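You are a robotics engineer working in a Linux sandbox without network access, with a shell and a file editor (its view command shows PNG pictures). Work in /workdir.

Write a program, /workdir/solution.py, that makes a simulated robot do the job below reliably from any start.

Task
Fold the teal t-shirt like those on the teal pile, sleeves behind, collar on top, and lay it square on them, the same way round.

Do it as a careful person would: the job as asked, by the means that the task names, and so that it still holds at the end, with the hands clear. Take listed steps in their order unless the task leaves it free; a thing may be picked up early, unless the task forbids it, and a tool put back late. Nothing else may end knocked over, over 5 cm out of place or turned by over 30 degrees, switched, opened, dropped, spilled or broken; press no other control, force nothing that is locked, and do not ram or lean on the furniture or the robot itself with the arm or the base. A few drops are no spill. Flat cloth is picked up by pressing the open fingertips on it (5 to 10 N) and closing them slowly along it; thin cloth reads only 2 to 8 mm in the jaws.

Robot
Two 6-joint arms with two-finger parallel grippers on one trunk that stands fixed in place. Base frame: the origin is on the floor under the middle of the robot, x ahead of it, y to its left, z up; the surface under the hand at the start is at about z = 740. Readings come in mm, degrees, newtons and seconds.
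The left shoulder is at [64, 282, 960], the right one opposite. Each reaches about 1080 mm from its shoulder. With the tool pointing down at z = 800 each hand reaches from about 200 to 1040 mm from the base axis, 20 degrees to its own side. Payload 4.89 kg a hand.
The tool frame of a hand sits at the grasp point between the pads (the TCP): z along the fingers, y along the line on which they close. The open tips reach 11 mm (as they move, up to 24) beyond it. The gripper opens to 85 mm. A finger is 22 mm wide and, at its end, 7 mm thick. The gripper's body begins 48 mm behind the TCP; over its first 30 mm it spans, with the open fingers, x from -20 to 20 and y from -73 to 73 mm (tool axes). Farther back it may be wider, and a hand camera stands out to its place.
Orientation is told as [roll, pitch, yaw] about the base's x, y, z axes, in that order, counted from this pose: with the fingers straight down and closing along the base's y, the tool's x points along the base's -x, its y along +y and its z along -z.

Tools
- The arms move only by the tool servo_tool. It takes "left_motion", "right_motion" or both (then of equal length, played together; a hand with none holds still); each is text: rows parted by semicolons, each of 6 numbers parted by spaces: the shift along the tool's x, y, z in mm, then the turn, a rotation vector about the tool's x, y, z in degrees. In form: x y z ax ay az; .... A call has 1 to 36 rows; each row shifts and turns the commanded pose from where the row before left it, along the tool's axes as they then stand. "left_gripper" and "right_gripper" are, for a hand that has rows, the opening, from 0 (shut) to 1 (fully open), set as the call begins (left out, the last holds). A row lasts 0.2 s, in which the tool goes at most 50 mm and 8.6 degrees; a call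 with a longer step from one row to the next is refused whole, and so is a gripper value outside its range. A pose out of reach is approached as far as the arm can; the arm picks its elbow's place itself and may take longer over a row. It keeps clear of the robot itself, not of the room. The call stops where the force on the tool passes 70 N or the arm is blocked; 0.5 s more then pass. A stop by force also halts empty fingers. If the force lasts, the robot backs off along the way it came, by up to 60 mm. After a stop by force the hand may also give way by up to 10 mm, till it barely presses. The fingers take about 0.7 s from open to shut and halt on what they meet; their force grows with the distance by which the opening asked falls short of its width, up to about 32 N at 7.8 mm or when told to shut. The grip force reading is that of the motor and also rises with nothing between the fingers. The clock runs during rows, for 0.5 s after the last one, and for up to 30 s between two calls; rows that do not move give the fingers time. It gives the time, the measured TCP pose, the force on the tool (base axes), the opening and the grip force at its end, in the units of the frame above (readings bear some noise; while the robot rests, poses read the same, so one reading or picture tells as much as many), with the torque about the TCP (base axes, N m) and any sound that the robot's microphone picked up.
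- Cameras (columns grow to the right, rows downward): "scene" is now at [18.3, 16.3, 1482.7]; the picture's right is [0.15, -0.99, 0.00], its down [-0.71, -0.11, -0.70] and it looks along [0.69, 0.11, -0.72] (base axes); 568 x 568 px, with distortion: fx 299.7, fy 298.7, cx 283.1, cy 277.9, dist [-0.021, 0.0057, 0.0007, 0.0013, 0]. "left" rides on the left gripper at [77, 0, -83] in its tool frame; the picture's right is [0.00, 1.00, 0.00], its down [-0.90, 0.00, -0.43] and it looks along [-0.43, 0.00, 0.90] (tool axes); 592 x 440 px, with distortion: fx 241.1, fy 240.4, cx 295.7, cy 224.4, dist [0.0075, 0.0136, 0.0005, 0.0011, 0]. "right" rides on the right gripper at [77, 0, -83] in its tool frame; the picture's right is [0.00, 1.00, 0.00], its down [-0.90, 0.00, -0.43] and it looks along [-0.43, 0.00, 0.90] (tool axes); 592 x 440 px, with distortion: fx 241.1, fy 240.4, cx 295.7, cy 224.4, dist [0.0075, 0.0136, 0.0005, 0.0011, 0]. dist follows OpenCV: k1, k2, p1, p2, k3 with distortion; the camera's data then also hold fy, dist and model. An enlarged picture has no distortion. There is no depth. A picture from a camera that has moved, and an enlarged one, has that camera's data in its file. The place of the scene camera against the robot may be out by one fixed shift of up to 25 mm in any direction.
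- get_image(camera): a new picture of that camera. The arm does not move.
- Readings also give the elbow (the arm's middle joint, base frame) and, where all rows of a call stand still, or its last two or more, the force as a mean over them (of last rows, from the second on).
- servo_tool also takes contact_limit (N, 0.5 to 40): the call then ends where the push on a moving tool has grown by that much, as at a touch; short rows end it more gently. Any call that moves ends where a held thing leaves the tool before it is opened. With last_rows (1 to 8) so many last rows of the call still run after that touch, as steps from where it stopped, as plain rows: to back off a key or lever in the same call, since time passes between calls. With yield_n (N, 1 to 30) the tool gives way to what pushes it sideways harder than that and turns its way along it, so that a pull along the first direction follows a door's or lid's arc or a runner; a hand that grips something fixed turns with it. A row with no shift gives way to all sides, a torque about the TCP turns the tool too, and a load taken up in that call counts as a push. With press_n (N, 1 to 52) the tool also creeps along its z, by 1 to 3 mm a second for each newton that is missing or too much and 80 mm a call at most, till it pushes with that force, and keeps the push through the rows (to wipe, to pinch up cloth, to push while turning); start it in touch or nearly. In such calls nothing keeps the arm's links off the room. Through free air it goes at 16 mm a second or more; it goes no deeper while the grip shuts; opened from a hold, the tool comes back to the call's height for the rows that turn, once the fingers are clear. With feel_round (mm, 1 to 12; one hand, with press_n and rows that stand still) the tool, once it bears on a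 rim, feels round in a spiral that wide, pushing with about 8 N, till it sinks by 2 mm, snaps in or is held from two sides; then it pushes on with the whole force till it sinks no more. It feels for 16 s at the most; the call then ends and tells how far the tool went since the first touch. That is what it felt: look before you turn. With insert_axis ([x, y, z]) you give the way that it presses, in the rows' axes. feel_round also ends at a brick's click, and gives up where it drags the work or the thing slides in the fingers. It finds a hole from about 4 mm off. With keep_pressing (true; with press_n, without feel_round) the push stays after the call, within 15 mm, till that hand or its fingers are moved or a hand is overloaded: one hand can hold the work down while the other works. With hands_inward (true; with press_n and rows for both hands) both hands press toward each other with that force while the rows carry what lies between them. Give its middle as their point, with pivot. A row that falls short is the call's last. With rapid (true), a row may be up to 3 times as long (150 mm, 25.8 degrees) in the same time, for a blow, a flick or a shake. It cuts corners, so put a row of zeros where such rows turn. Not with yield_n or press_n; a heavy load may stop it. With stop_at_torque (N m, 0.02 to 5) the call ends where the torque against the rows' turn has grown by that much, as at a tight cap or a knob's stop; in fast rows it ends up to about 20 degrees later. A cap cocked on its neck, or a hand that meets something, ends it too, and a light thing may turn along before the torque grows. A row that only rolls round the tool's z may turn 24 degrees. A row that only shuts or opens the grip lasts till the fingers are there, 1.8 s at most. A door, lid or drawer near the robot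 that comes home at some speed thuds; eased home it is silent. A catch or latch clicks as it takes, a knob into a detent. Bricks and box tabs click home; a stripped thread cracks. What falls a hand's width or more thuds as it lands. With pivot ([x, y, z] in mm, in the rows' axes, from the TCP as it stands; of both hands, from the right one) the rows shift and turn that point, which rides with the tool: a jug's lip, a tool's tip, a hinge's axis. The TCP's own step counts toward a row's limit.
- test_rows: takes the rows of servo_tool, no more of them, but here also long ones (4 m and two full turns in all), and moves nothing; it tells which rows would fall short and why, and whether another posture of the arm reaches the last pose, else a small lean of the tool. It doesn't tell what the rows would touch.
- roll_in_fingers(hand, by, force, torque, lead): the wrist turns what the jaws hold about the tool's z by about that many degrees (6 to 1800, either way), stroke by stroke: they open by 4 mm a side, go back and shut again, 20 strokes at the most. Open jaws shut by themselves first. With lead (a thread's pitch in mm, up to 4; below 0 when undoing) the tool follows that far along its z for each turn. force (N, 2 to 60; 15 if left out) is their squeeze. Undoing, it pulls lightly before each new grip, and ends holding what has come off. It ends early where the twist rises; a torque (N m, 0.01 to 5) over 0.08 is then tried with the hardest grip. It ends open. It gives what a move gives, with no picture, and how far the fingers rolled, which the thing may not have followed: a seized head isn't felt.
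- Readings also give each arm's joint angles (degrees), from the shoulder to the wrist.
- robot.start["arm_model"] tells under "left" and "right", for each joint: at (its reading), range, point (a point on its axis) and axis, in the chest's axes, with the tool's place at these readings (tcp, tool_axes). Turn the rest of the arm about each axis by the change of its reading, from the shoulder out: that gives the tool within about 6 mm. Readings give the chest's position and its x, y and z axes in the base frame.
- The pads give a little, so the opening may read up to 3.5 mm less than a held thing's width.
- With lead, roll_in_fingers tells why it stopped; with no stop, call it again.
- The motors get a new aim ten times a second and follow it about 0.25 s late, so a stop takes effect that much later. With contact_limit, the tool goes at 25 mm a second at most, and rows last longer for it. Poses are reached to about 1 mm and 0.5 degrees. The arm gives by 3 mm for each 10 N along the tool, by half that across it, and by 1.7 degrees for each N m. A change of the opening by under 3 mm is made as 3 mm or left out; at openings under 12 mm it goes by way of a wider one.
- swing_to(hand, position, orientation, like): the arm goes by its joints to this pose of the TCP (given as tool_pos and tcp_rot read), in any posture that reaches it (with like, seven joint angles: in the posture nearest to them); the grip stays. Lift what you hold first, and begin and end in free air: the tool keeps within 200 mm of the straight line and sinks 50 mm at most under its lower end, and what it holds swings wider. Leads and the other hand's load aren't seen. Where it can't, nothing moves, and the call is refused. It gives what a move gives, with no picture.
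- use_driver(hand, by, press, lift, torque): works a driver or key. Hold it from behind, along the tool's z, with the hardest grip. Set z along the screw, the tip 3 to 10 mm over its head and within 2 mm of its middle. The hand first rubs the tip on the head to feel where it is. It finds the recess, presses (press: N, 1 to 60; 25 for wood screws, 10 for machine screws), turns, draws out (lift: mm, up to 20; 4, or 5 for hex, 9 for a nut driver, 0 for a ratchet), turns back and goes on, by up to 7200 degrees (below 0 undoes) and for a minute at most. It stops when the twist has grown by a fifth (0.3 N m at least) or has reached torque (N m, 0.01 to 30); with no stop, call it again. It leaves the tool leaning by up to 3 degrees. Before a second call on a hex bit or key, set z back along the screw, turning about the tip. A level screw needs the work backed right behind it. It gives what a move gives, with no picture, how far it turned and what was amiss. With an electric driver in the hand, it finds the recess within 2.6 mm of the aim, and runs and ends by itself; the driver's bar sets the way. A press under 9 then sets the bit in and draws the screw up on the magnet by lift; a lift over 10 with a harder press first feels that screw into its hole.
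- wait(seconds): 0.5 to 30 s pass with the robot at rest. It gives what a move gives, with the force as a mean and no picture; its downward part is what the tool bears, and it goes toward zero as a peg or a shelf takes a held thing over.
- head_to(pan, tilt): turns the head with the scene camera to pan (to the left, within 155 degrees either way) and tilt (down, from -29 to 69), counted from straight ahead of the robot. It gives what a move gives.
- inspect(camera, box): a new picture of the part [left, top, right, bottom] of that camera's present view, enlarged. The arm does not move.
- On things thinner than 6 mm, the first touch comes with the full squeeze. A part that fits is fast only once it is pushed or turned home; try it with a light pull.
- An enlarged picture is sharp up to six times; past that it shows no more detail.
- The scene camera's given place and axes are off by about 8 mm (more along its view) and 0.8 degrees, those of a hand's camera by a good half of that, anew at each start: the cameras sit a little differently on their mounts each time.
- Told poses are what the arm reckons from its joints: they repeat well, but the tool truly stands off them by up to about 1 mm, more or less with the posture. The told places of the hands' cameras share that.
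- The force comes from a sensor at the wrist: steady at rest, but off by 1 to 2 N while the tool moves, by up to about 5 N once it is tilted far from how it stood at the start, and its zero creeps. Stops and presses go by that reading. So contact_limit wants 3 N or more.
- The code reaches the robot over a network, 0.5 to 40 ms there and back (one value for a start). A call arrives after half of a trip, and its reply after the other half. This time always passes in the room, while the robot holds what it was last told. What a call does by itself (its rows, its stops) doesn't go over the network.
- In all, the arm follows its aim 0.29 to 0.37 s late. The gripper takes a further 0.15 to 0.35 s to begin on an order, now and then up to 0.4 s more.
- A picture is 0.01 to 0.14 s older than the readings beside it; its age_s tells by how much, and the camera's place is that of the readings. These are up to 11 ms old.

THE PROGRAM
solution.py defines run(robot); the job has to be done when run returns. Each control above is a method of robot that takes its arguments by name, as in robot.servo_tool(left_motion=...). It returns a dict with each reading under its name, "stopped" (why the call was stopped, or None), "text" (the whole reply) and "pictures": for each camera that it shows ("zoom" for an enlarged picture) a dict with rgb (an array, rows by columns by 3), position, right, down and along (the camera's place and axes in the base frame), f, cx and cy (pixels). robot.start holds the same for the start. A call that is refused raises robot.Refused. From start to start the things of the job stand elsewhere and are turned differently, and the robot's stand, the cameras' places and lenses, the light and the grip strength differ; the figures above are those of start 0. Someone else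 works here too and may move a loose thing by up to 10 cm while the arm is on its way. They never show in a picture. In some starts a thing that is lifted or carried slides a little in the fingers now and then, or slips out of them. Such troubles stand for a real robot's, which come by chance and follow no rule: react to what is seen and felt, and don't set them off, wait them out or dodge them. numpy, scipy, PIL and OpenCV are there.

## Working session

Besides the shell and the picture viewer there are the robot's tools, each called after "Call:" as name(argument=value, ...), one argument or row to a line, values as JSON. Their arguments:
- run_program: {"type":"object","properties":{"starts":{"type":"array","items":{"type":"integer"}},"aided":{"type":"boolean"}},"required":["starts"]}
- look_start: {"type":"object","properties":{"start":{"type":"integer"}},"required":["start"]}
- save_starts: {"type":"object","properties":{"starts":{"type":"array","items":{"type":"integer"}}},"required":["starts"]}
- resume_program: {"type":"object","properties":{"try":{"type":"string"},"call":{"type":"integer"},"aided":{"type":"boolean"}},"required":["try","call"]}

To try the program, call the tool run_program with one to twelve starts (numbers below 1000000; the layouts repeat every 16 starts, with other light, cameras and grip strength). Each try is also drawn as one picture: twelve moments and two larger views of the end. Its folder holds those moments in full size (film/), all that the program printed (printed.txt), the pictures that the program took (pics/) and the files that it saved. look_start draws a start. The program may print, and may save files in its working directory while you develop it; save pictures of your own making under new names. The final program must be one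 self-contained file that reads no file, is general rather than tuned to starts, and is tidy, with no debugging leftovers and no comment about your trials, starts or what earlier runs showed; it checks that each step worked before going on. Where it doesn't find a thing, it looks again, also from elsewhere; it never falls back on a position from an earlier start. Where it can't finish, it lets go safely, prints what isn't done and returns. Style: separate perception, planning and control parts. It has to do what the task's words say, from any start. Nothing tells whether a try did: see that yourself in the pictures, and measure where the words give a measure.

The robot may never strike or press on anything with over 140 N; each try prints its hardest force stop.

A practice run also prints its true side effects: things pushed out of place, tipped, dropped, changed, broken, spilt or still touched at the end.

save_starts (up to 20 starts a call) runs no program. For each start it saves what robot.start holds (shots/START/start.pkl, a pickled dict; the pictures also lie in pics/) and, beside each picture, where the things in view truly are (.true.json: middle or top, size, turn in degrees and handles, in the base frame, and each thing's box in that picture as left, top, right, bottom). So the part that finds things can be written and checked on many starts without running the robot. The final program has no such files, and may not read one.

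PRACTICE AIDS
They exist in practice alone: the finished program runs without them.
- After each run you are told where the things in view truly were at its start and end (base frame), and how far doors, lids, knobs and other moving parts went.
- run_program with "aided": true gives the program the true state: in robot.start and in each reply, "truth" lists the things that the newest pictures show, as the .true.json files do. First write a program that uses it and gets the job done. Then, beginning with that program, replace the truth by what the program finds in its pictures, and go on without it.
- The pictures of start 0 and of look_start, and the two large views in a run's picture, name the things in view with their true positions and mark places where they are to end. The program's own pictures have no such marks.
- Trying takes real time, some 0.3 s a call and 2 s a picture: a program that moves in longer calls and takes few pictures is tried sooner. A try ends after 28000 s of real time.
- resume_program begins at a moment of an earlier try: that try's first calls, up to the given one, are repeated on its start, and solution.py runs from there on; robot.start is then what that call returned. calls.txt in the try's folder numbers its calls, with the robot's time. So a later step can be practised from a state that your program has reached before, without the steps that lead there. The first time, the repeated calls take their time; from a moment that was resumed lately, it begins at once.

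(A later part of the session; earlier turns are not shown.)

```bash
cd /workdir; cat src/d_shirt.py src/f_control.py
```

```text
# ----------------------------------------------------------------------------------------
# Perception: the shirt
# ----------------------------------------------------------------------------------------
# The shirt's own frame: x runs from the hem to the collar, whose two points lie at x = 0.

SHOULDER = np.array([-60.0, 207.0])
CUFF = np.array([-178.0, 358.0])
HEM_CORNER = np.array([-677.0, 235.0])
SLEEVE = np.array([-215.0, 290.0])
LOGO = np.array([-163.0, 0.0])
HALF_SHIRT = np.array([[-21, 0], [-17, 50], [0, 75], [-14, 93], SHOULDER, CUFF, [-295, 278], [-276, 235], HEM_CORNER])
SHIRT_MIDDLE = np.array([-330.0, 0.0])


def shirt_outline(limits=(-np.inf, np.inf), length=np.inf, spacing=14):
    """Points round the flat shirt when what lies beyond these limits of y and this length is folded under."""
    outline = evenly(np.vstack([HALF_SHIRT, HALF_SHIRT[:0:-1] * [1, -1]]), 4)
    return evenly(outline.clip([-length, limits[0]], [np.inf, limits[1]]), spacing)


def top_edge_at(y):
    return np.interp(abs(y), HALF_SHIRT[:6, 1], HALF_SHIRT[:6, 0])


class Patch:
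    """The cloth as it shows in a plane."""

    def __init__(self, view, mask):
        self.view, self.mask = view, mask
        self.area = mask.sum() * CELL ** 2
        self.centre = view.grid[mask].mean(0)
        self.outline = view.outline(mask)
        inner, outer = (cv2.distanceTransform(m.astype(np.uint8), cv2.DIST_L2, 3) for m in (mask, ~mask))
        self.distance = (outer - inner) * CELL / 0.955
        self.logo = view.logo(mask)

    @classmethod
    def largest(cls, view, hidden):
        found = blobs(opened(view.cloth() & ~hidden, 5), 4000)
        return cls(view, ndimage.binary_fill_holes(found[0])) if found else None

    def gap(self, points):
        """How far outside the cloth these points lie; below zero inside."""
        return self.view.value_at(self.distance, points)

    def edge_from(self, point, direction):
        """The first place on the cloth's edge on the way from a point inside it."""
        way = point + np.arange(0, 400.0)[:, None] * direction
        return way[np.argmax(self.gap(way) > 0)]

    def inside_edge(self, point, angle, inset):
        """The place that lies this far inside the cloth's edge, on the line through a point near that edge."""
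        return self.edge_from(point - 45 * heading(angle), heading(angle)) - inset * heading(angle)

    def inward(self, point):
        near = self.mask & (np.linalg.norm(self.view.grid - point, axis=-1) < 50)
        return unit(self.view.grid[near].mean(0) - point)

    def corners(self):
        """The points where the outline stands out most, the sharpest first."""
        filled = cv2.GaussianBlur(self.mask.astype(np.float32), (0, 0), 22 / CELL)
        bluntness = self.view.value_at(filled, self.outline)
        chosen = []
        for i in np.argsort(bluntness):
            if bluntness[i] < 0.47 and all(np.linalg.norm(self.outline[i] - c) > 60 for c in chosen):
                chosen.append(self.outline[i])
        return np.array(chosen)


class ShirtFit:
    """The flat shirt's outline laid over a patch, with a little stretch and shear allowed.

    The folded sides (1 is the left one, seen toward the collar) end half this width from the middle.
    """

    def __init__(self, patch, folded=(), width=np.inf, length=np.inf):
        self.patch = patch
        self.open_sides = [side for side in (1, -1) if side not in folded]
        limits = [side * (width / 2 if side in folded else np.inf) for side in (-1, 1)]
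        self.points, fine = shirt_outline(limits, length), shirt_outline(spacing=4)
        self.length = -self.points[:, 0].min()
        self.fine = fine[(fine[:, 1] > limits[0] + 15) & (fine[:, 1] < limits[1] - 15)]
        self.weights = np.where(np.abs(self.points[:, 1]) > HEM_CORNER[1] + 4, 0.4, 1.0)
        self.body = np.array([[x, np.clip(y, limits[0] + 30, limits[1] - 30)]
                              for x in np.linspace(37 - self.length, -96, 9) for y in np.linspace(-180, 180, 5)])
        self.logo = patch.logo
        self.params = max((self.refined(guess) for guess in self.guesses()), key=self.merit)
        self.angle = self.params[2]
        self.gaps = patch.gap(self.place(self.points))
        self.share = np.average(np.abs(self.gaps) < 12, weights=self.weights)
        self.face_up = self.logo is not None and norm(self.place(LOGO) - self.logo) < 45

    def place(self, local, params=None):
        x, y, angle, longer, wider, shear = self.params if params is None else params
        strained = (np.asarray(local, float) - SHIRT_MIDDLE) @ np.array([[1 + longer, shear], [shear, 1 + wider]])
        return turned(strained, angle) + [x, y]

    def guesses(self):
        steps = np.arange(-120, 121, 12.0)
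        round_centre = self.patch.centre + np.stack(np.meshgrid(steps, steps), -1).reshape(-1, 2)
        local = np.vstack([self.points[::3], self.body[::2]]) - SHIRT_MIDDLE
        count, found = len(self.points[::3]), []
        for angle in range(0, 360, 5):
            centres = round_centre - turned(local.mean(0), angle)
            cells = ((centres[:, None] + turned(local, angle) - self.patch.view.low) / CELL).astype(int)
            gap = self.patch.distance[tuple(np.moveaxis(np.clip(cells, 0, np.subtract(self.patch.mask.shape, 1)), -1, 0))]
            score = np.average(np.exp(-(gap[:, :count] / 18) ** 2), axis=1, weights=self.weights[::3])
            score += 0.5 * (gap[:, count:] < 0).mean(1)
            if self.logo is not None:
                miss = np.linalg.norm(centres + turned(LOGO - SHIRT_MIDDLE, angle) - self.logo, axis=1)
                score += 0.3 * (miss < 45)
            found.append((score.max(), *centres[score.argmax()], angle))
        guesses = []
        for _, x, y, angle in sorted(found, reverse=True):
            if len(guesses) < 3 and all(abs(wrap(angle - g[2])) > 25 for g in guesses):
                guesses.append([x, y, angle, 0, 0, 0])
        return guesses

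    def refined(self, guess):
        def misses(params):
            edge = self.patch.gap(self.place(self.points, params)) * self.weights
            logo = self.place(LOGO, params) - self.logo if self.logo is not None else np.zeros(2)
            return np.concatenate([edge, np.tile(logo, 2), np.tile(params[3:] * 120, 5)])

        most = np.array([np.inf, np.inf, np.inf, 0.06, 0.09, 0.07])
        return optimize.least_squares(misses, guess, bounds=(-most, most), loss="cauchy", f_scale=7.0, max_nfev=20,
                                      x_scale=[1, 1, 0.2, 0.004, 0.004, 0.004]).x

    def merit(self, params):
        edge = np.exp(-(self.patch.gap(self.place(self.points, params)) / 12) ** 2)
        filled = self.patch.gap(self.place(self.body, params)) < 0
        logo = self.logo is not None and norm(self.place(LOGO, params) - self.logo) < 45
        return np.average(edge, weights=self.weights) + 0.5 * filled.mean() + 0.3 * logo

    def misfit_near(self, local, radius=45):
        """How far the cloth's edge strays from the shirt's outline round a point of it."""
        return np.abs(self.gaps[np.linalg.norm(self.points - local, axis=1) < radius]).max()

    def covers(self, local):
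        return self.patch.gap(self.place([local]))[0] < 0

    def landmark(self, local, radius):
        """The shirt's frame, fitted anew to the cloth's edge round one point of its outline alone."""
        points = self.fine[norm(self.fine - local) < radius] - local
        rough = np.array([*self.place(local), self.angle])

        def misses(shift):
            edge = self.patch.gap(rough[:2] + shift[:2] + turned(points, rough[2] + shift[2]))
            return np.concatenate([edge, shift * [0.1, 0.1, 0.5]])

        tries = [optimize.least_squares(misses, [*(side * heading(self.angle + 90)), 0.0], loss="soft_l1", f_scale=4.0,
                                        max_nfev=15) for side in (-24, 0, 24)]
        x, y, angle = rough + min(tries, key=lambda found: found.cost).x
        return Rect([x, y] - turned(local, angle), angle, 0, 0)

    def collar(self):
        return self.landmark(HALF_SHIRT[0], 175)

    def line_at(self, y):
        """Two points, by the collar and by the hem, of the lengthwise line this far from the shirt's middle."""
        corner = self.landmark(HEM_CORNER * [1, np.sign(y)], 130)
        return np.array([self.collar.place([-60, y]), corner.place([-660, y])])

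    def line_inside_fold(self, side, inset):
        """Two such points of the line this far inside the folded edge on one side."""
        points = []
        for x, xs in ((-60, (-85, -105, -125)), (-660, (-600, -620, -640))):
            frame = Rect(self.place([x, 0]), self.angle, 0, 0)
            edge = [self.patch.edge_from(self.place([x, 0]), side * heading(self.angle + 90)) for x in xs]
            points.append(frame.place([0, np.median(frame.local(edge)[:, 1]) - side * inset]))
        return np.array(points)

    def fold_offset(self, side):
        """How far this side's folded edge lies from the middle of the collar."""
        return side * self.collar.local(self.line_inside_fold(side, 0)[0])[1]


class Strip:
    """The shirt with both sides folded under, measured in a frame that lies on its own middle line."""

    def __init__(self, fit):
        spine = fit.place(joined(np.linspace(-90, 40 - fit.length, 18), 0))
        edges = {side: np.array([fit.patch.edge_from(point, side * heading(fit.angle + 90)) for point in spine])
                 for side in (1, -1)}
        middle = (edges[1] + edges[-1]) / 2
        direction = unit(middle[:6].mean(0) - middle[-6:].mean(0))
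        collar, chest = fit.collar.centre, middle[:6].mean(0)
        self.frame = Rect(chest + ((collar - chest) @ direction) * direction, bearing(direction), 0, 0)
        self.edges = {side: self.frame.local(edge) for side, edge in edges.items()}
        self.half_widths = np.abs([self.edges[side][:, 1] for side in (1, -1)])
        self.collar_offset = self.frame.local(collar)[1]
        outline = self.frame.local(fit.patch.outline)
        self.low, self.high, self.full_length = outline.min(0), outline.max(0), fit.length

    def edge_at(self, x, side):
        return np.median(self.edges[side][np.abs(self.edges[side][:, 0] - x) < 50, 1])

    def flaws(self, width):
        """How far the strip is from a clean one of this width, in mm."""
        return {"too wide": max(self.high[1], -self.low[1]) - width / 2,
                "too narrow": width / 2 - np.percentile(self.half_widths, 10),
                "collar aside": abs(self.collar_offset),
                "sleeve out": self.high[0] - 5,
                "too short": (self.full_length + self.low[0]) / 2}


def hanging_patch(camera, centre, angle, pile_corners):
    """The cloth in the upright plane through the fingertips, as [drop, way along the hands' line]."""
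    along, down = np.append(heading(angle), 0), np.array([0, 0, -1.0])
    view = PlaneView(camera, (-40, -520), (860, 520), lambda g: centre + g[..., :1] * down + g[..., 1:] * along)
    normal, rays = np.cross(along, down), pile_corners - camera.position
    hits = camera.position + rays * ((centre - camera.position) @ normal / (rays @ normal))[:, None] - centre
    return Patch.largest(view, view.inside(hull_of(np.stack([hits @ down, hits @ along], -1))))


# ----------------------------------------------------------------------------------------
# Control
# ----------------------------------------------------------------------------------------

MOST_ROWS = 36
PRESS = 7.0


def rows_between(poses):
    """The text of the rows that lead through these poses, one after the other."""
    rows = []
    for a, b in zip(poses, poses[1:]):
        back = axes_of(a).T
        turn = Rotation.from_matrix(back @ axes_of(b)).as_rotvec(degrees=True)
        rows.append(" ".join(f"{v:.2f}" for v in (*(back @ (b[:3] - a[:3])), *turn)))
    return ";".join(rows)


def row_poses(starts, path):
    """Each hand's pose at the start and after every row, and whether a row needs the rapid mode."""
    poses = {hand: [pose] for hand, pose in starts.items()}
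    rapid = False
    for step, targets in path:
        changes = {hand: targets.get(hand, way[-1]) - way[-1] for hand, way in poses.items()}
        shift = max(norm(change[:3]) for change in changes.values())
        turn = max(norm(change[3:]) for change in changes.values())
        count = max(1, int(np.ceil(max(shift / min(step, 148), turn / (8.2 * np.clip(step / 50, 1, 3))))))
        rapid |= shift / count > 49.5 or turn / count > 8.3
        for hand, way in poses.items():
            way.extend(way[-1] + changes[hand] * np.arange(1, count + 1)[:, None] / count)
    return poses, bool(rapid)


class Body:
    """The robot's arms, fingers and head."""

    def __init__(self, robot):
        self.robot = robot
        self.readings = robot.start
        chest = np.array(robot.start["chest position"])
        self.arms = {hand: Arm(hand, robot.start["arm_model"][hand], chest) for hand in HANDS}
        self.eye = np.array(robot.start["pictures"]["scene"]["position"])
        self.mending = None

    def pose(self, hand):
        position = np.array(self.readings[f"{hand}_tool_pos"])
        turn = Rotation.from_euler("xyz", self.readings[f"{hand}_tcp_rot"], degrees=True)
        yaw = self.arms[hand].azimuth(position)
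        return pose_of(position, turn.as_matrix() @ FINGERS_DOWN, yaw)

    def force(self, hand):
        return np.array(self.readings.get(f"{hand}_mean force", self.readings[f"{hand}_contact_force"]))

    def opening(self, hand):
        return self.readings[f"{hand}_gripper_width"]

    def holding(self):
        return {hand: self.pose(hand) for hand in HANDS if 0.8 < self.opening(hand) < 25}

    def follow(self, path, openings=None, hands=(), **options):
        """Run a path. Unless a touch is awaited, it has to arrive."""
        openings = openings or {}
        hands = [h for h in HANDS if h in hands or h in openings or any(h in leg[1] for leg in path)]
        poses, rapid = row_poses({hand: self.pose(hand) for hand in hands}, path)
        grips = {f"{hand}_gripper": width / FULL_OPENING for hand, width in openings.items()}
        mode = {"rapid": True} if rapid else {}
        for first in range(0, len(poses[hands[0]]) - 1, MOST_ROWS):
            part = {hand: poses[hand][first:first + MOST_ROWS + 1] for hand in hands}
            motions = {f"{hand}_motion": rows_between(way) for hand, way in part.items()}
            try:
                self.readings = self.robot.servo_tool(**motions, **grips, **mode, **options)
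            except self.robot.Refused as refusal:
                raise Trouble(f"a move was refused: {refusal}") from refusal
            if options:
                return
            if self.readings["stopped"]:
                raise Trouble(self.readings["stopped"])
            if any(norm(self.pose(hand)[:3] - way[-1][:3]) > 25 for hand, way in part.items()):
                raise Trouble("a hand fell short")
            grips = {}

    def carry(self, path):
        """Run a path with cloth in every hand that it moves, and check that it is still there."""
        if not path:
            raise Trouble("no way to carry the shirt")
        self.follow(path)
        if not {hand for _, poses in path for hand in poses} <= set(self.holding()):
            raise Trouble("the cloth slipped out of the fingers")

    def withdraw(self, floor):
        """Raise the hands and take them out of the camera's way; one at a time if they hinder each other."""
        for hands in (HANDS, ("left",), ("right",), ("left",)):
            with contextlib.suppress(Trouble):
                self.follow(plan_withdrawal(self.arms, {hand: self.pose(hand) for hand in hands}, floor))
            if all(norm(self.pose(hand)[:3] - LOOKOUT[hand][:3]) < 30 for hand in HANDS):
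                return
        for hand in HANDS:
            with contextlib.suppress(self.robot.Refused):
                self.readings = self.robot.swing_to(hand=hand, position=LOOKOUT[hand][:3].tolist(), orientation=[0, 0, 0])

    def hover(self, poses, height, opening):
        """Bring these hands over their poses, and the other one out of their way."""
        above = {hand: raised(pose, height) for hand, pose in poses.items()}
        self.follow([(FAST, {**ASIDE, **above})], dict.fromkeys(poses, opening))

    def touch(self, hand):
        """Lower the shut fingers gently till they meet something, and tell its height."""
        self.follow([(2.0, {hand: raised(self.pose(hand), -70)})], contact_limit=4)
        if not self.readings["stopped"]:
            raise Trouble("the fingers met nothing")
        return tip_of(self.pose(hand))[2]

    def pinch(self, poses):
        """From above these poses, press the open fingertips on the cloth and shut them."""
        free = {hand: self.force(hand)[2] for hand in poses}
        self.follow([(LAY, {hand: raised(pose, 16) for hand, pose in poses.items()}), (8.0, poses)])
        if not all(4.5 < self.force(hand)[2] - free[hand] < 12 for hand in poses):
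            self.follow([STILL] * 4, hands=poses, press_n=PRESS)
        self.follow([STILL], dict.fromkeys(poses, 0.0))
        if any(self.opening(hand) > 12 for hand in poses):
            self.follow([STILL] * 4, hands=poses)
        if not set(poses) <= set(self.holding()):
            raise Trouble("the fingers caught no cloth")

    def stretch(self, room, tension):
        """Move the hands apart, each by this much at most, till the cloth between them is taut."""
        poses = self.holding()
        step = np.array([*heading(Hold(poses).station[3]), 0, 0, 0, 0])
        self.follow([(SLOW, {hand: pose + SIDE[hand] * room * step for hand, pose in poses.items()})], contact_limit=tension)
        if len(self.holding()) < 2:
            raise Trouble("the cloth slipped out of the fingers")

    def let_go(self, hands=HANDS):
        self.follow([STILL], dict.fromkeys(hands, PINCH_OPENING))

    def look_at(self, point):
        d = np.asarray(point) - self.eye
        tilt = np.degrees(np.arctan2(-d[2], np.hypot(d[0], d[1])))
        aim = np.array([bearing(d), np.clip(tilt, -25, 65)])
        if np.abs(aim - self.readings["head pan, tilt"]).max() > 2:
            self.readings = self.robot.head_to(pan=float(aim[0]), tilt=float(aim[1]))

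    def picture(self, camera="scene"):
        picture = self.robot.get_image(camera=camera)["pictures"][camera]
        return Camera(picture, self.mending if camera == "scene" else None)

    def close_up(self, wide, points, border, camera="scene"):
        """An enlarged picture of the part of the wide one that holds these points."""
        picture = self.robot.inspect(camera=camera, box=wide.box_round(points, border))["pictures"]["zoom"]
        return Camera(picture, self.mending if camera == "scene" else None)
```

```bash
cd /workdir; head -c 29000 src/e_planning.py
```

```text
# ----------------------------------------------------------------------------------------
# Planning: room for the arms, grasps and paths
# ----------------------------------------------------------------------------------------
# A path is a list of legs; a leg is (mm a row, {hand: pose}). A leg without poses is a pause.

FAST, CARRY, LAY, SLOW = 130.0, 70.0, 42.0, 20.0
STILL = (SLOW, {})
LOOKOUT = {hand: np.array([500.0, SIDE[hand] * 350, 1180, 0, 0, 0]) for hand in HANDS}
ASIDE = {hand: np.array([380.0, SIDE[hand] * 560, 1150, 0, 0, 0]) for hand in HANDS}
HOVER = 100.0
LAYER = 3.0
LEAST_MARGIN = -8.0


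def shortfall(margin, wanted):
    return np.maximum(wanted - margin, 0.0) ** 2


@dataclass
class Bench:
    """The table top, the pile on it and the arms that work there."""

    arms: dict
    low: np.ndarray
    high: np.ndarray
    z: float
    pile: Rect = None
    pile_top: float = None

    def on_table(self, places):
        return np.minimum(places - self.low, self.high - places).min(-1)

    def room(self, places):
        """How far cloth at these places is from the wall, the pile, falling off and being out of sight."""
        edges = np.minimum(places - self.low + [120, 0], self.high - places + [-30, 50]).min(-1)
        sight = 2 * places[..., 0] + 50 - np.abs(places[..., 1])
        return np.minimum(np.minimum(edges, sight), -1.5 * self.pile.depth(places) - 40)

    def middle(self):
        """The middle of the wider stretch of table beside the pile, as far as both hands reach it."""
        ys = self.pile.corners()[:, 1]
        ends = max((self.low[1], ys.min()), (ys.max(), self.high[1]), key=lambda e: e[1] - e[0])
        return np.array([np.clip(self.low[0] + 280, 560, 720), np.mean(np.clip(ends, -650, 650))])

    def margin(self, poses):
        """How far the arms stay from the end of their reach, the wall, the table, the trunk and each other."""
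        margins, bulk = [pose[..., 0] - 170 for pose in poses.values()], []
        for hand, arm in self.arms.items():
            reach, balls = arm.posture(poses.get(hand, ASIDE[hand]))
            clear = np.minimum(self.high[0] - balls[..., 0], balls[..., 2] - self.z + 15)
            clear[..., 5:] = np.minimum(clear[..., 5:], norm(balls[..., 5:, :2]) - np.where(balls[..., 5:, 2] > 1200, 75, 150))
            margins += [reach, (clear - Arm.RADII).min(-1)]
            bulk.append(balls.astype(np.float32))
        apart = norm(bulk[0][..., None, :] - bulk[1][..., None, :, :]) - Arm.RADII[:, None] - Arm.RADII
        return np.min(np.broadcast_arrays(*margins, apart.min((-2, -1)) - 38), axis=0)

    def effort(self, poses):
        """How awkward these poses are."""
        return 5 * shortfall(self.margin(poses), 25) + 0.5 * sum(norm(pose[..., 4:]) ** 2 for pose in poses.values())

    def effort_at(self, places, z):
        """How awkward it is to have the fingertips over these places {hand: places}."""
        return self.effort({hand: self.arms[hand].pose_at(at_height(place, z), self.arms[hand].azimuth(place), self.z)
                            for hand, place in places.items()})

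    def pinch_effort(self, places):
        return self.effort_at(places, self.z) + sum(
            3 * shortfall(self.on_table(place), 45) + 0.3 * shortfall(900 - norm(place - self.arms[hand].base), 0)
            for hand, place in places.items())


def by_hands(a, b):
    """Two places, shared out between the hands as their sides of the table suggest."""
    a_is_left = (dot(a - b, turned(unit(a + b + [400, 0]), 90)) > 0)[..., None]
    return {"left": np.where(a_is_left, a, b), "right": np.where(a_is_left, b, a)}


def plan_sightings(bench, view):
    """Sets of poses whose shut fingertips show against the bare table."""
    arms, z, eye = bench.arms, bench.z, view.camera.position
    green = view.colour[..., 1]
    top = view.seen & (bench.on_table(view.grid) > 0)
    bare = ~grown(~top | (green < 0.7 * np.median(green[top])), 70)
    places = view.grid[::20, ::20][bare[::20, ::20]]
    behind = view.camera.cast(at_height(places, z + 45), z)
    places = places[(view.value_at(bare.astype(np.float32), behind) > 0.9) & (np.abs(bearing(places - eye[:2])) < 38)]
    usable = {}
    for hand in HANDS:
        distance = norm(places - arms[hand].base)
        usable[hand] = places[(distance > 380) & (distance < 820) & (places[:, 0] > 470)]
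    sets, taken = [], np.array([[650.0, 0.0]])
    for _ in range(5):
        poses, limit = {}, usable["left"][:, 1].max(initial=-1000) - 300
        for hand in HANDS[::-1]:
            free = usable[hand][SIDE[hand] * (usable[hand][:, 1] - limit) > 0]
            if len(free):
                spot = free[np.argmax(norm(free[:, None] - taken).min(1))]
                taken, limit = np.vstack([taken, spot]), spot[1] + 290
                sight = np.append(spot, z + 40) - eye
                steep = max(0.0, np.degrees(np.arctan2(-sight[2], np.hypot(*sight[:2]))) - 44)
                pose = tip_pose(eye + sight, bearing(sight) + 90 * SIDE[hand], -steep * unit(sight[:2]), z)
                poses = {**poses, hand: pose} if bench.margin({**poses, hand: pose}) > 0 else poses
        sets += [poses] if poses else []
    return sets


def pinch_options(bench, hand, grasp, surface, leeway, turn_to_come):
    """The best poses that set both open fingertips on the surface, and their costs.

    A grasp is a place and the way along which the fingers close, give or take the leeway.
    """
    place, closing = grasp
    azimuth = bench.arms[hand].azimuth(place)
    turn, flip, lean = (a.ravel() for a in np.meshgrid(np.arange(-leeway, leeway + 1, 15), (90, -90), (0, 12, 22, 32)))
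    yaw = azimuth + wrap(closing + turn + flip - azimuth)
    outward = heading(yaw) * np.sign(np.cos(np.radians(yaw - azimuth)))[:, None]
    poses = tip_pose(np.append(place, surface), yaw, lean[:, None] * outward, surface, PINCH_OPENING)
    margin = np.minimum(bench.arms[hand].posture(poses)[0], bench.arms[hand].posture(raised(poses, HOVER))[0])
    cost = np.abs(turn) + 0.8 * lean + 0.15 * np.abs(yaw - azimuth) + 0.5 * np.maximum(np.abs(yaw + turn_to_come) - 110, 0)
    best = np.argsort(cost + shortfall(margin, 10))[:22]
    return poses[best], cost[best]


def plan_pinches(bench, grasps, surface, leeway, later_angle=90.0):
    """The poses for grasps {hand: grasp}, or None if they can't be made."""
    places = np.array([place for place, _ in grasps.values()])
    if bench.on_table(places).min() < 8 or surface < bench.pile_top and bench.pile.depth(places).max() > -35:
        return None
    turn = wrap(later_angle - bearing(grasps["left"][0] - grasps["right"][0])) if len(grasps) == 2 else 0.0
    options = {hand: pinch_options(bench, hand, grasp, surface, leeway, turn) for hand, grasp in grasps.items()}
    picks = dict(zip(options, np.indices([len(cost) for _, cost in options.values()]).reshape(len(options), -1)))
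    poses = {hand: options[hand][0][pick] for hand, pick in picks.items()}
    above = {**ASIDE, **{hand: raised(pose, HOVER) for hand, pose in poses.items()}}
    on_the_way = [{hand: LOOKOUT[hand] + share * (above[hand] - LOOKOUT[hand]) for hand in HANDS} for share in (0.75, 1)]
    margin = np.min([bench.margin(stage) for stage in (poses, *on_the_way)], axis=0)
    cost = sum(options[hand][1][pick] for hand, pick in picks.items()) + 0.1 * shortfall(margin, 20)
    best = np.argmin(cost + 1e4 * (margin < LEAST_MARGIN))
    return {hand: pose[best] for hand, pose in poses.items()} if margin[best] >= LEAST_MARGIN else None


def plan_pair(bench, first, second, surface, leeway):
    """The poses for two grasps, by whichever hands suit them, or None."""
    if by_hands(first[0], second[0])["left"][1] != first[0][1]:
        first, second = second, first
    return (plan_pinches(bench, {"left": first, "right": second}, surface, leeway)
            or plan_pinches(bench, {"left": second, "right": first}, surface, leeway))


class Hold:
    """How the hands hold the cloth: a span apart on a line, each turned by its twist against that line.

    A station is [x, y, z, the line's angle, slack]: the hands are that much closer than the span.
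    """

    def __init__(self, poses, stretch=0.0):
        tips = np.array([tip_of(poses[hand]) for hand in HANDS if hand in poses])
        line = tips[0, :2] - tips[-1, :2]
        angle = 90 + wrap(bearing(line) - 90) if len(tips) == 2 else 90.0
        self.twist = {hand: pose[3] - angle for hand, pose in poses.items()}
        self.span = norm(line) + stretch
        self.station = np.array([*tips.mean(0), angle, 0.0])

    def places(self, stations):
        half = np.maximum(self.span - stations[..., 4:], 0) / 2 * (len(self.twist) - 1) * heading(stations[..., 3])
        return {hand: stations[..., :2] + SIDE[hand] * half for hand in self.twist}

    def poses(self, arms, stations, floor):
        poses = {}
        for hand, place in self.places(stations).items():
            yaw = stations[..., 3] + self.twist[hand] if len(self.twist) == 2 else arms[hand].azimuth(place)
            poses[hand] = arms[hand].pose_at(at_height(place, stations[..., 2]), yaw, floor)
        return poses

    def hung(self, points):
        """Where places on the table come to hang, as [drop, way along the line], and the side on which most lie."""
        along, across = turned(points - self.station[:2], -self.station[3]).T
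        return joined(np.abs(across), along), int(np.sign(across.mean()))

    def path(self, bench, legs, least=LEAST_MARGIN):
        """The path through legs of (mm a row, station), each eased in and out; None if the arms can't follow it."""
        path, start = [], self.station
        for step, end in legs:
            change = end - start
            extent = norm(change[:3]) + np.radians(abs(change[3])) * self.span / 2 + abs(change[4]) / 2
            share = np.linspace(0, 1, int(extent / step) + 2)[1:, None]
            share -= np.sin(2 * np.pi * share) / (4 * np.pi)
            poses = self.poses(bench.arms, start + share * change, bench.z + 5)
            if bench.margin(poses).min() < least:
                return None
            path += [(1.7 * step, dict(zip(poses, row))) for row in zip(*poses.values())]
            start = end
        return path


@dataclass
class Laying:
    """A way to lay hanging cloth down so that it trails from the hands."""

    drag: float
    step: float
    slack: float = 0.0
    heaped: float = 0.0

    def legs(self, centre, angle, trail, length, surface):
        """The lowest part is let down in a heap, the rest is laid and dragged a little, and then the tension is eased."""
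        def station(place, height, slack=0.0):
            return joined(*np.moveaxis(place, -1, 0), surface + height, angle, slack)

        start, carry = centre + trail * (length - self.heaped + self.drag), 1.5 * self.step
        return [(carry, station(start, length + 50)), (SLOW + self.heaped / 5, station(start, length - self.heaped + 8)),
                (self.step, station(centre, 10)), (SLOW, station(centre, 10, self.slack))]


def plan_lay(bench, hold, first_legs, outline, sides, later_cost, laying):
    """The cost of the best place to lay the hanging cloth, and the legs that do it; None if there is none.

    The outline is given as [drop, way along the hands' line]. Of the sides {side: cost}, 1 brings
    the face that looks at the robot to the top. later_cost tells what a place means for the next steps.
    """
    length, two = outline[:, 0].max(), len(hold.twist) == 2
    x, y, angle, side = (a.ravel() for a in np.meshgrid(
        np.arange(bench.low[0] + 25, bench.high[0] - 40, 32), np.arange(max(bench.low[1], -600), min(bench.high[1], 800), 32),
        np.arange(-10, 191, 10) if two else np.arange(0, 360, 15), list(sides)))
    centre, along, trail = joined(x, y), heading(angle), heading(angle + 90 * side)
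    line = angle if two else np.full(len(angle), 90.0)
    (_, above), _, (_, end), _ = laying.legs(centre, line, trail, length, bench.z)
    possible = np.ones(len(centre), bool)
    for stations in (above, end):
        for hand, place in hold.places(stations).items():
            possible &= (norm(place - bench.arms[hand].base) < 1080) & (place[:, 0] > 170)
    for place in hold.places(end).values():
        possible &= (bench.on_table(place) > 15) & (bench.pile.depth(place) < -55)

    def placing(picks):
        return lambda point: centre[picks] + min(point[0], length - laying.heaped) * trail[picks] + point[1] * along[picks]

    picks = np.flatnonzero(possible)
    rim = np.array([placing(picks)(point) for point in evenly(hull_of(outline), 110)])
    cost = 2 * shortfall(bench.room(rim).min(0), 15) + 0.4 * shortfall(bench.on_table(rim), 0).mean(0)
    cost += 0.003 * norm(rim.mean(0) - bench.middle()) ** 2 + np.where(side[picks] > 0, sides.get(1, 0), sides.get(-1, 0))
    for most, more in ((3000, lambda i: bench.effort(hold.poses(bench.arms, end[i], bench.z + 5))),
                       (2000, lambda i: 5 * shortfall(bench.margin(hold.poses(bench.arms, above[i], bench.z + 5)), 25)),
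                       (1200, lambda i: later_cost(placing(i)))):
        best = np.argsort(cost)[:most]
        picks, cost = picks[best], cost[best] + (more(picks[best]) if len(best) else 0)
    for i in np.argsort(cost)[np.unique(np.geomspace(1, max(len(cost), 1), 14).astype(int) - 1)[:len(cost)]]:
        legs = first_legs + laying.legs(centre[picks[i]], line[picks[i]], trail[picks[i]], length, bench.z)
        if hold.path(bench, legs, 0.0 if cost[i] < 3000 else LEAST_MARGIN):
            return cost[i], legs
    return None


# ----------------------------------------------------------------------------------------
# Planning: spreading the shirt
# ----------------------------------------------------------------------------------------

WRONG_FACE_COST = 15000.0


def plan_loose_lay(bench, hold, first_legs, outline, sides, later_cost):
    """Like plan_lay, but where the cloth is too long for the room, its lowest part is left in a heap."""
    plans = []
    for heaped, cost in ((0, 0), (70, 5000), (180, 20000), (350, 80000)):
        if not plans or min(plan[0] for plan in plans) > cost:
            laying = Laying(45, LAY * 1.2 if len(hold.twist) == 2 else CARRY, 10, heaped)
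            plan = plan_lay(bench, hold, first_legs, outline, sides, later_cost, laying)
            plans += [(plan[0] + cost, plan[1])] if plan else []
    return min(plans, key=lambda plan: plan[0], default=None)


def corner_grasp(patch, corner):
    inward = patch.inward(corner)
    return corner + 22 * inward, bearing(inward)


def plan_one_corner(bench, patch, surface, skip):
    """One hand's pose on a part of the cloth that stands out and is not known only as a high part's shadow."""
    def merit(corner):
        facing = -patch.inward(corner) @ unit(corner - patch.view.camera.position[:2])
        heaped = patch.area < 90000 and np.ptp(patch.outline, axis=0).max() < 450
        return norm(corner - patch.centre) - (300 * max(facing, 0) if heaped else 0)

    found = []
    for corner in [*sorted(patch.corners(), key=merit, reverse=True), *patch.outline[::25]]:
        grasp = corner_grasp(patch, corner)
        hands = sorted(HANDS, key=lambda hand: norm(grasp[0] - bench.arms[hand].base))
        poses = next(filter(None, (plan_pinches(bench, {hand: grasp}, surface, 90) for hand in hands)), None)
        found += [poses] if poses else []
        if len(found) > skip:
            break
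    return found[-1] if found else None


def ends_and_apex(points):
    """The two points farthest apart, the one nearer the apex first, and the apex farthest from their line."""
    hull = hull_of(points)
    apart = norm(hull[:, None] - hull)
    a, b = hull[list(np.unravel_index(apart.argmax(), apart.shape))]
    apex = hull[np.abs((hull - a) @ turned(unit(b - a), 90)).argmax()]
    return (a, b, apex) if norm(a - apex) < norm(b - apex) else (b, a, apex)


def plan_two_corners(bench, patch, by_ends):
    """Poses on the two ends of a drawn-out shirt, or else on its apex and one end."""
    near, far, apex = ends_and_apex(patch.outline)
    for pair in [(near, far)] if by_ends else [(apex, near), (apex, far)]:
        poses = plan_pair(bench, *(corner_grasp(patch, corner) for corner in pair), bench.z + LAYER, 90)
        if poses and norm(pair[0] - pair[1]) > 280 and plan_showing(bench, Hold(poses)):
            return poses
    return None


def clear_edges(fit):
    """The shirt's edges that lie clear at both ends, as {(end, end): their two grasps}."""
    ends, corners = {}, fit.patch.corners()
    for side in fit.open_sides:
        for name, point in (("hem", HEM_CORNER * [1, side]), ("cuff", CUFF * [1, side])):
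            corner = min(corners, key=lambda c: norm(c - fit.place(point)), default=None)
            if fit.misfit_near(point, 40) < 16 and corner is not None and norm(corner - fit.place(point)) < 45:
                ends[name, side] = corner_grasp(fit.patch, corner)[0]
        for y in (SHOULDER[1] - 70, SHOULDER[1] - 15):
            point = np.array([top_edge_at(y), y * side])
            if fit.misfit_near(point, 35) < 14:
                ends["shoulder", side] = fit.patch.inside_edge(fit.place(point), fit.angle, 22)
    edges = [(("hem", side), (name, side)) for side in (1, -1) for name in ("shoulder", "cuff")]
    edges += [((name, 1), (name, -1)) for name in ("hem", "shoulder")]
    return {edge: [(ends[end], bearing(ends[edge[0]] - ends[edge[1]]) + 90) for end in edge]
            for edge in edges if all(end in ends for end in edge)}


def fold_line_ends(y):
    return np.array([[top_edge_at(y), y], [HEM_CORNER[0], y]])


def plan_flat_lay(bench, hold, first_legs, outline, fold_lines, face_side):
    """The cost and legs for laying the open shirt face up so that it can be folded along one of these lines.

    Each fold line comes with a third point, on the side of the shirt's body.
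    """
    def later_cost(place):
        costs = []
        for top, hem, body in ([place(point) for point in line] for line in fold_lines):
            away = unit(body - (top + hem) / 2)[:, 0]
            costs.append(bench.pinch_effort(by_hands(top, hem)) + 2500 * (1 + away) ** 2)
        return np.min(costs, axis=0)

    sides = {face_side: 0.0, -face_side: WRONG_FACE_COST}
    return plan_loose_lay(bench, hold, first_legs, outline, sides, later_cost)


def fold_lines_of(fit, fold_y, sides):
    return [fit.place([*fold_line_ends(side * fold_y), [SHIRT_MIDDLE[0], 0]]) for side in sides]


def plan_edge(bench, fit, penalties):
    """The edge by which the shirt is best lifted and laid flat, and the poses for it; None if there is none."""
    plans = []
    for edge, grasps in clear_edges(fit).items():
        poses = plan_pair(bench, *grasps, bench.z + LAYER, 90)
        if poses:
            hold = Hold(poses, 20)
            outline, body_side = hold.hung(fit.place(shirt_outline()))
            sides = [side for side in (1, -1) if edge != (("hem", side), ("shoulder", side))]
            lines = [hold.hung(line)[0] for line in fold_lines_of(fit, bench.pile.width / 2, sides)]
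            legs = plan_showing(bench, hold)
            plan = legs and plan_flat_lay(bench, hold, legs, outline, lines, body_side if fit.face_up else -body_side)
            plans += [(plan[0] + penalties.get(edge_name(edge), 0), edge_name(edge), poses)] if plan else []
    return min(plans, key=lambda plan: plan[0])[1:] if plans else None


def edge_name(edge):
    return f"{edge[0][0]} and {edge[1][0]}"


def plan_showing(bench, hold):
    """The legs that lift the cloth and let it hang free before the camera, or None."""
    height, y = 710 if len(hold.twist) == 2 else 790, np.clip(bench.middle()[1], -200, 200)
    for x, early in itertools.product((680, 620, 560, 500), (0.1, 0.35)):
        shown = np.array([x, y, bench.z + height, 90, 30])
        legs = [(CARRY, hold.station + [early, early, 0.3, early, 1] * (shown - hold.station)), (CARRY * 1.2, shown)]
        if hold.path(bench, legs) and hold.path(bench, legs + [(FAST, shown - [0, 0, 0, 0, 150])]):
            return legs
    return None


def plan_spreading_lay(bench, hold, hanging):
    """The legs that lay the shown cloth down so that the grasps that come next are within reach, or None."""
    outline = hanging.outline[::4].clip([0, -np.inf])
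    length = outline[:, 0].max()
    if len(hold.twist) == 1:
        outline = np.array([[0, 0], [150, 110], [length, 70], [length, -70], [150, -110]])
        pair, sides = [[20, 0], [length - 20, 0]], {1: 0.0}
    else:
        fit = ShirtFit(hanging)
        if fit.share > 0.4 and hanging.area > 200000:
            free = [side for side in (1, -1) if fit.covers(SLEEVE * [1, side])] or [1, -1]
            lines = [line.clip([0, -np.inf]) for line in fold_lines_of(fit, bench.pile.width / 2, free)]
            plan = plan_flat_lay(bench, hold, [], outline, lines, -1 if hanging.logo is None else 1)
            return plan and plan[1]
        near, _, apex = ends_and_apex(outline)
        pair, sides = (apex, near), {1: 0.0, -1: 0.0}
    plan = plan_loose_lay(bench, hold, [], outline, sides, lambda place: bench.pinch_effort(by_hands(*map(place, pair))))
    return plan and plan[1]


# ----------------------------------------------------------------------------------------
# Planning: folding and stacking
# ----------------------------------------------------------------------------------------

STRETCH = 40.0
CREST = 5.0
CROSS_CREST = 10.0
STRIP_INSET = 26.0
TUCK_OVERSHOOT = 12.0
STACKING = Laying(25, 28)


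def plan_fold_pinches(bench, patch, line):
    """The poses on the two ends of a lengthwise fold through two points, or None."""
    upward = bearing(line[0] - line[1])
    top, hem = patch.inside_edge(line[0], upward, 22), patch.inside_edge(line[1], upward + 180, 17)
    return plan_pair(bench, (top, upward + 90), (hem, upward + 90), bench.z + LAYER, 45)


def second_fold_line(fit, side, width):
    """The fold that gives the shirt this width; at the collar it makes up for half of the first fold's error."""
    line = fit.line_inside_fold(-side, width + CREST)
    line[0] = (line[0] + fit.collar.place([-60, side * (width / 2 + CREST)])) / 2
    return line


def plan_first_fold(bench, poses, fit, side, pile_goal):
    """The cost and legs for lifting the shirt by a fold line and laying it down on that side's flap, or None."""
    hold, half = Hold(poses, STRETCH), bench.pile.width / 2

    def hung(points):
        return hold.hung(fit.place(points))[0]

    outline = hung(shirt_outline((-np.inf, half) if side > 0 else (-half, np.inf)))
    body_side = hold.hung(fit.place([SHIRT_MIDDLE]))[1]
    strip = hung(evenly(hull_of(shirt_outline((-half, half))), 110))
    second, peeled = (hung(fold_line_ends(side * y)) for y in (-half, CUFF[1] - 2 * half))
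    crossing = hung([[-bench.pile.length, SIDE[hand] * (half - STRIP_INSET)] for hand in HANDS])

    def later_cost(place):
        across = dict(zip(HANDS, map(place, crossing)))
        cost = bench.pinch_effort(by_hands(*map(place, second))) + 2 * bench.pinch_effort(across)
        cost += 2 * bench.effort_at(across, bench.pile_top + bench.pile.length + 50)
        cost += bench.effort_at(by_hands(*map(place, peeled)), bench.z + CUFF[1] - half)
        rim = np.array([place(point) for point in strip])
        in_the_way = np.minimum(3 * shortfall(-pile_goal.depth(rim).max(0), 45), 3000)
        return cost + in_the_way + 3 * shortfall(bench.on_table(rim).min(0), 15)

    height = outline[:, 0].max() + 50
    for centre in (hold.station[:2] + 0.35 * height * heading(hold.station[3] + 90 * body_side), bench.middle()):
        lift = [(CARRY, np.array([*centre, bench.z + height, hold.station[3], 0]))]
        if hold.path(bench, lift, 0.0):
            return plan_lay(bench, hold, lift, outline, {body_side: 0.0}, later_cost, Laying(35, LAY, STRETCH))
    return None


def plan_tuck(bench, poses, fit):
    """The legs that peel the cloth back till the flap hangs free and lay it down again on that flap, or None."""
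    hold, flap = Hold(poses, STRETCH), CUFF[1] - bench.pile.width / 2
    to_body = heading(hold.station[3] + 90 * hold.hung(fit.place([SHIRT_MIDDLE]))[1])
    back = hold.station + [*((flap + 20) * to_body), flap + 15, 0, 0]
    end = hold.station + [*(-TUCK_OVERSHOOT * to_body), 10, 0, 0]
    legs = [(LAY, back), (SLOW, back), (SLOW, back), (LAY * 0.8, end), (SLOW, end + [0, 0, 0, 0, STRETCH])]
    return legs if hold.path(bench, legs) else None


def cross_grasps(strip, length):
    """The grasps near the two ends of the fold across the strip, this far below the collar."""
    return {hand: (strip.frame.place([-length, strip.edge_at(-length, SIDE[hand]) - SIDE[hand] * STRIP_INSET]), strip.frame.angle)
            for hand in HANDS}


def stacking_legs(bench, pile):
    centre = pile.place([-pile.length / 2 + 12, 0])
    return STACKING.legs(centre, pile.angle + 90, heading(pile.angle), pile.length - 5, bench.pile_top + 3 * LAYER)


def plan_strip_lift(bench, hold, to_collar, onward):
    """The legs that lift the strip by its cross fold, so that the onward legs can follow; or None."""
    for least, back, turn in itertools.product((10.0, LEAST_MARGIN), (0.8, 0.5, 0.2, -0.1), (0.0, 0.5)):
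        top = hold.station + [*(back * bench.pile.length * to_collar), 0, turn * (bench.pile.angle + 90 - hold.station[3]), 0]
        top[2] = bench.pile_top + bench.pile.length + 55
        if hold.path(bench, [(LAY, top)], least) and hold.path(bench, [(LAY, top)] + onward):
            return [(LAY, top)]
    return None


def plan_packet(bench, hold, lift, pile_goal):
    """The legs that lay the lifted strip on the table, folded and clear of where the pile has to go; or None."""
    length, half = bench.pile.length + 20, bench.pile.width / 2
    outline = np.array([[0, half], [length, half], [length, -half], [0, -half]])

    def later_cost(place):
        rim = np.array([place(point) for point in evenly(outline, 70)])
        turn = wrap(bearing(place([1, 0]) - place([0, 0])) - bench.pile.angle)
        cost = bench.pinch_effort({hand: place([15, SIDE[hand] * (half - STRIP_INSET)]) for hand in HANDS}) + turn ** 2
        return cost + 3 * shortfall(-pile_goal.depth(rim).max(0), 90) + 3 * shortfall(bench.on_table(rim).min(0), 25)

    plan = plan_lay(bench, hold, lift, outline, {-1: 0.0}, later_cost, STACKING)
    return plan and plan[1]


def plan_pile_goal(bench):
    """The nearest place for the pile at which both hands can lay a shirt on it."""
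    pile = bench.pile
    hold = Hold({hand: np.array([0, SIDE[hand] * (pile.width / 2 - STRIP_INSET), 0, 90 * -SIDE[hand], 0, 0]) for hand in HANDS})
    ways = pile.angle + np.concatenate([side + np.arange(-32, 33, 8.0) for side in (90, -90)])
    shifts = np.vstack([[0, 0], (np.arange(30, 560, 15)[:, None, None] * heading(ways)).reshape(-1, 2)])
    cost = norm(shifts)
    for _, station in stacking_legs(bench, pile)[:3]:
        poses = hold.poses(bench.arms, station + joined(*shifts.T, 0, 0, 0), bench.z)
        cost += shortfall(bench.margin(poses), np.where(shifts.any(1), 22, 8))
    cost += shortfall(bench.on_table(pile.corners()[:, None] + shifts).min(0), min(5, bench.on_table(pile.corners()).min()))
    return Rect(pile.centre + shifts[cost.argmin()], pile.angle, pile.length, pile.width)


def plan_look_down(bench, place):
    """A hand and the pose from which its camera looks down on a place, past the fingers; or None."""
    for height, hand in itertools.product((540, 480, 420), sorted(HANDS, key=lambda h: norm(place - bench.arms[h].base))):
        yaw = bench.arms[hand].azimuth(place) + np.arange(-150, 151, 30)
        poses = joined(*place, bench.pile_top + height, yaw, *(-13 * heading(yaw)).T)
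        poses[:, :3] -= axes_of(poses) @ Arm.HAND_BALLS[-1]
        margin = bench.margin({hand: poses})
        if margin.max() > 10:
            return hand, poses[np.argmax(np.minimum(margin, 30))]
    return None


def plan_withdrawal(arms, poses, floor):
    """The path that raises these hands off the cloth and takes them out of the camera's way."""
    tips = {hand: tip_of(pose) for hand, pose in poses.items()}
    clear = {hand: raised(pose, np.clip(floor + 90 - tips[hand][2], 0, 35)) for hand, pose in poses.items()}
    high = {hand: arms[hand].pose_at(np.append(tip[:2], max(tip[2], floor + 160)), poses[hand][3], floor)
            for hand, tip in tips.items()}
    return [(LAY, clear), (FAST, high), (FAST, {hand: LOOKOUT[hand] for hand in poses})]


def plan_push(bench, goal, lean):
    """The hand and its path for sliding the pile toward a goal with the tips of its open fingers, or None."""
    pile, shift = bench.pile, goal - bench.pile.centre
    for normal in sorted(pile.angle + np.arange(0, 360, 90), key=lambda a: abs(wrap(bearing(shift) - a)))[:2]:
        slant = np.clip(wrap(bearing(shift) - normal), -32, 32)
        way = heading(n
```

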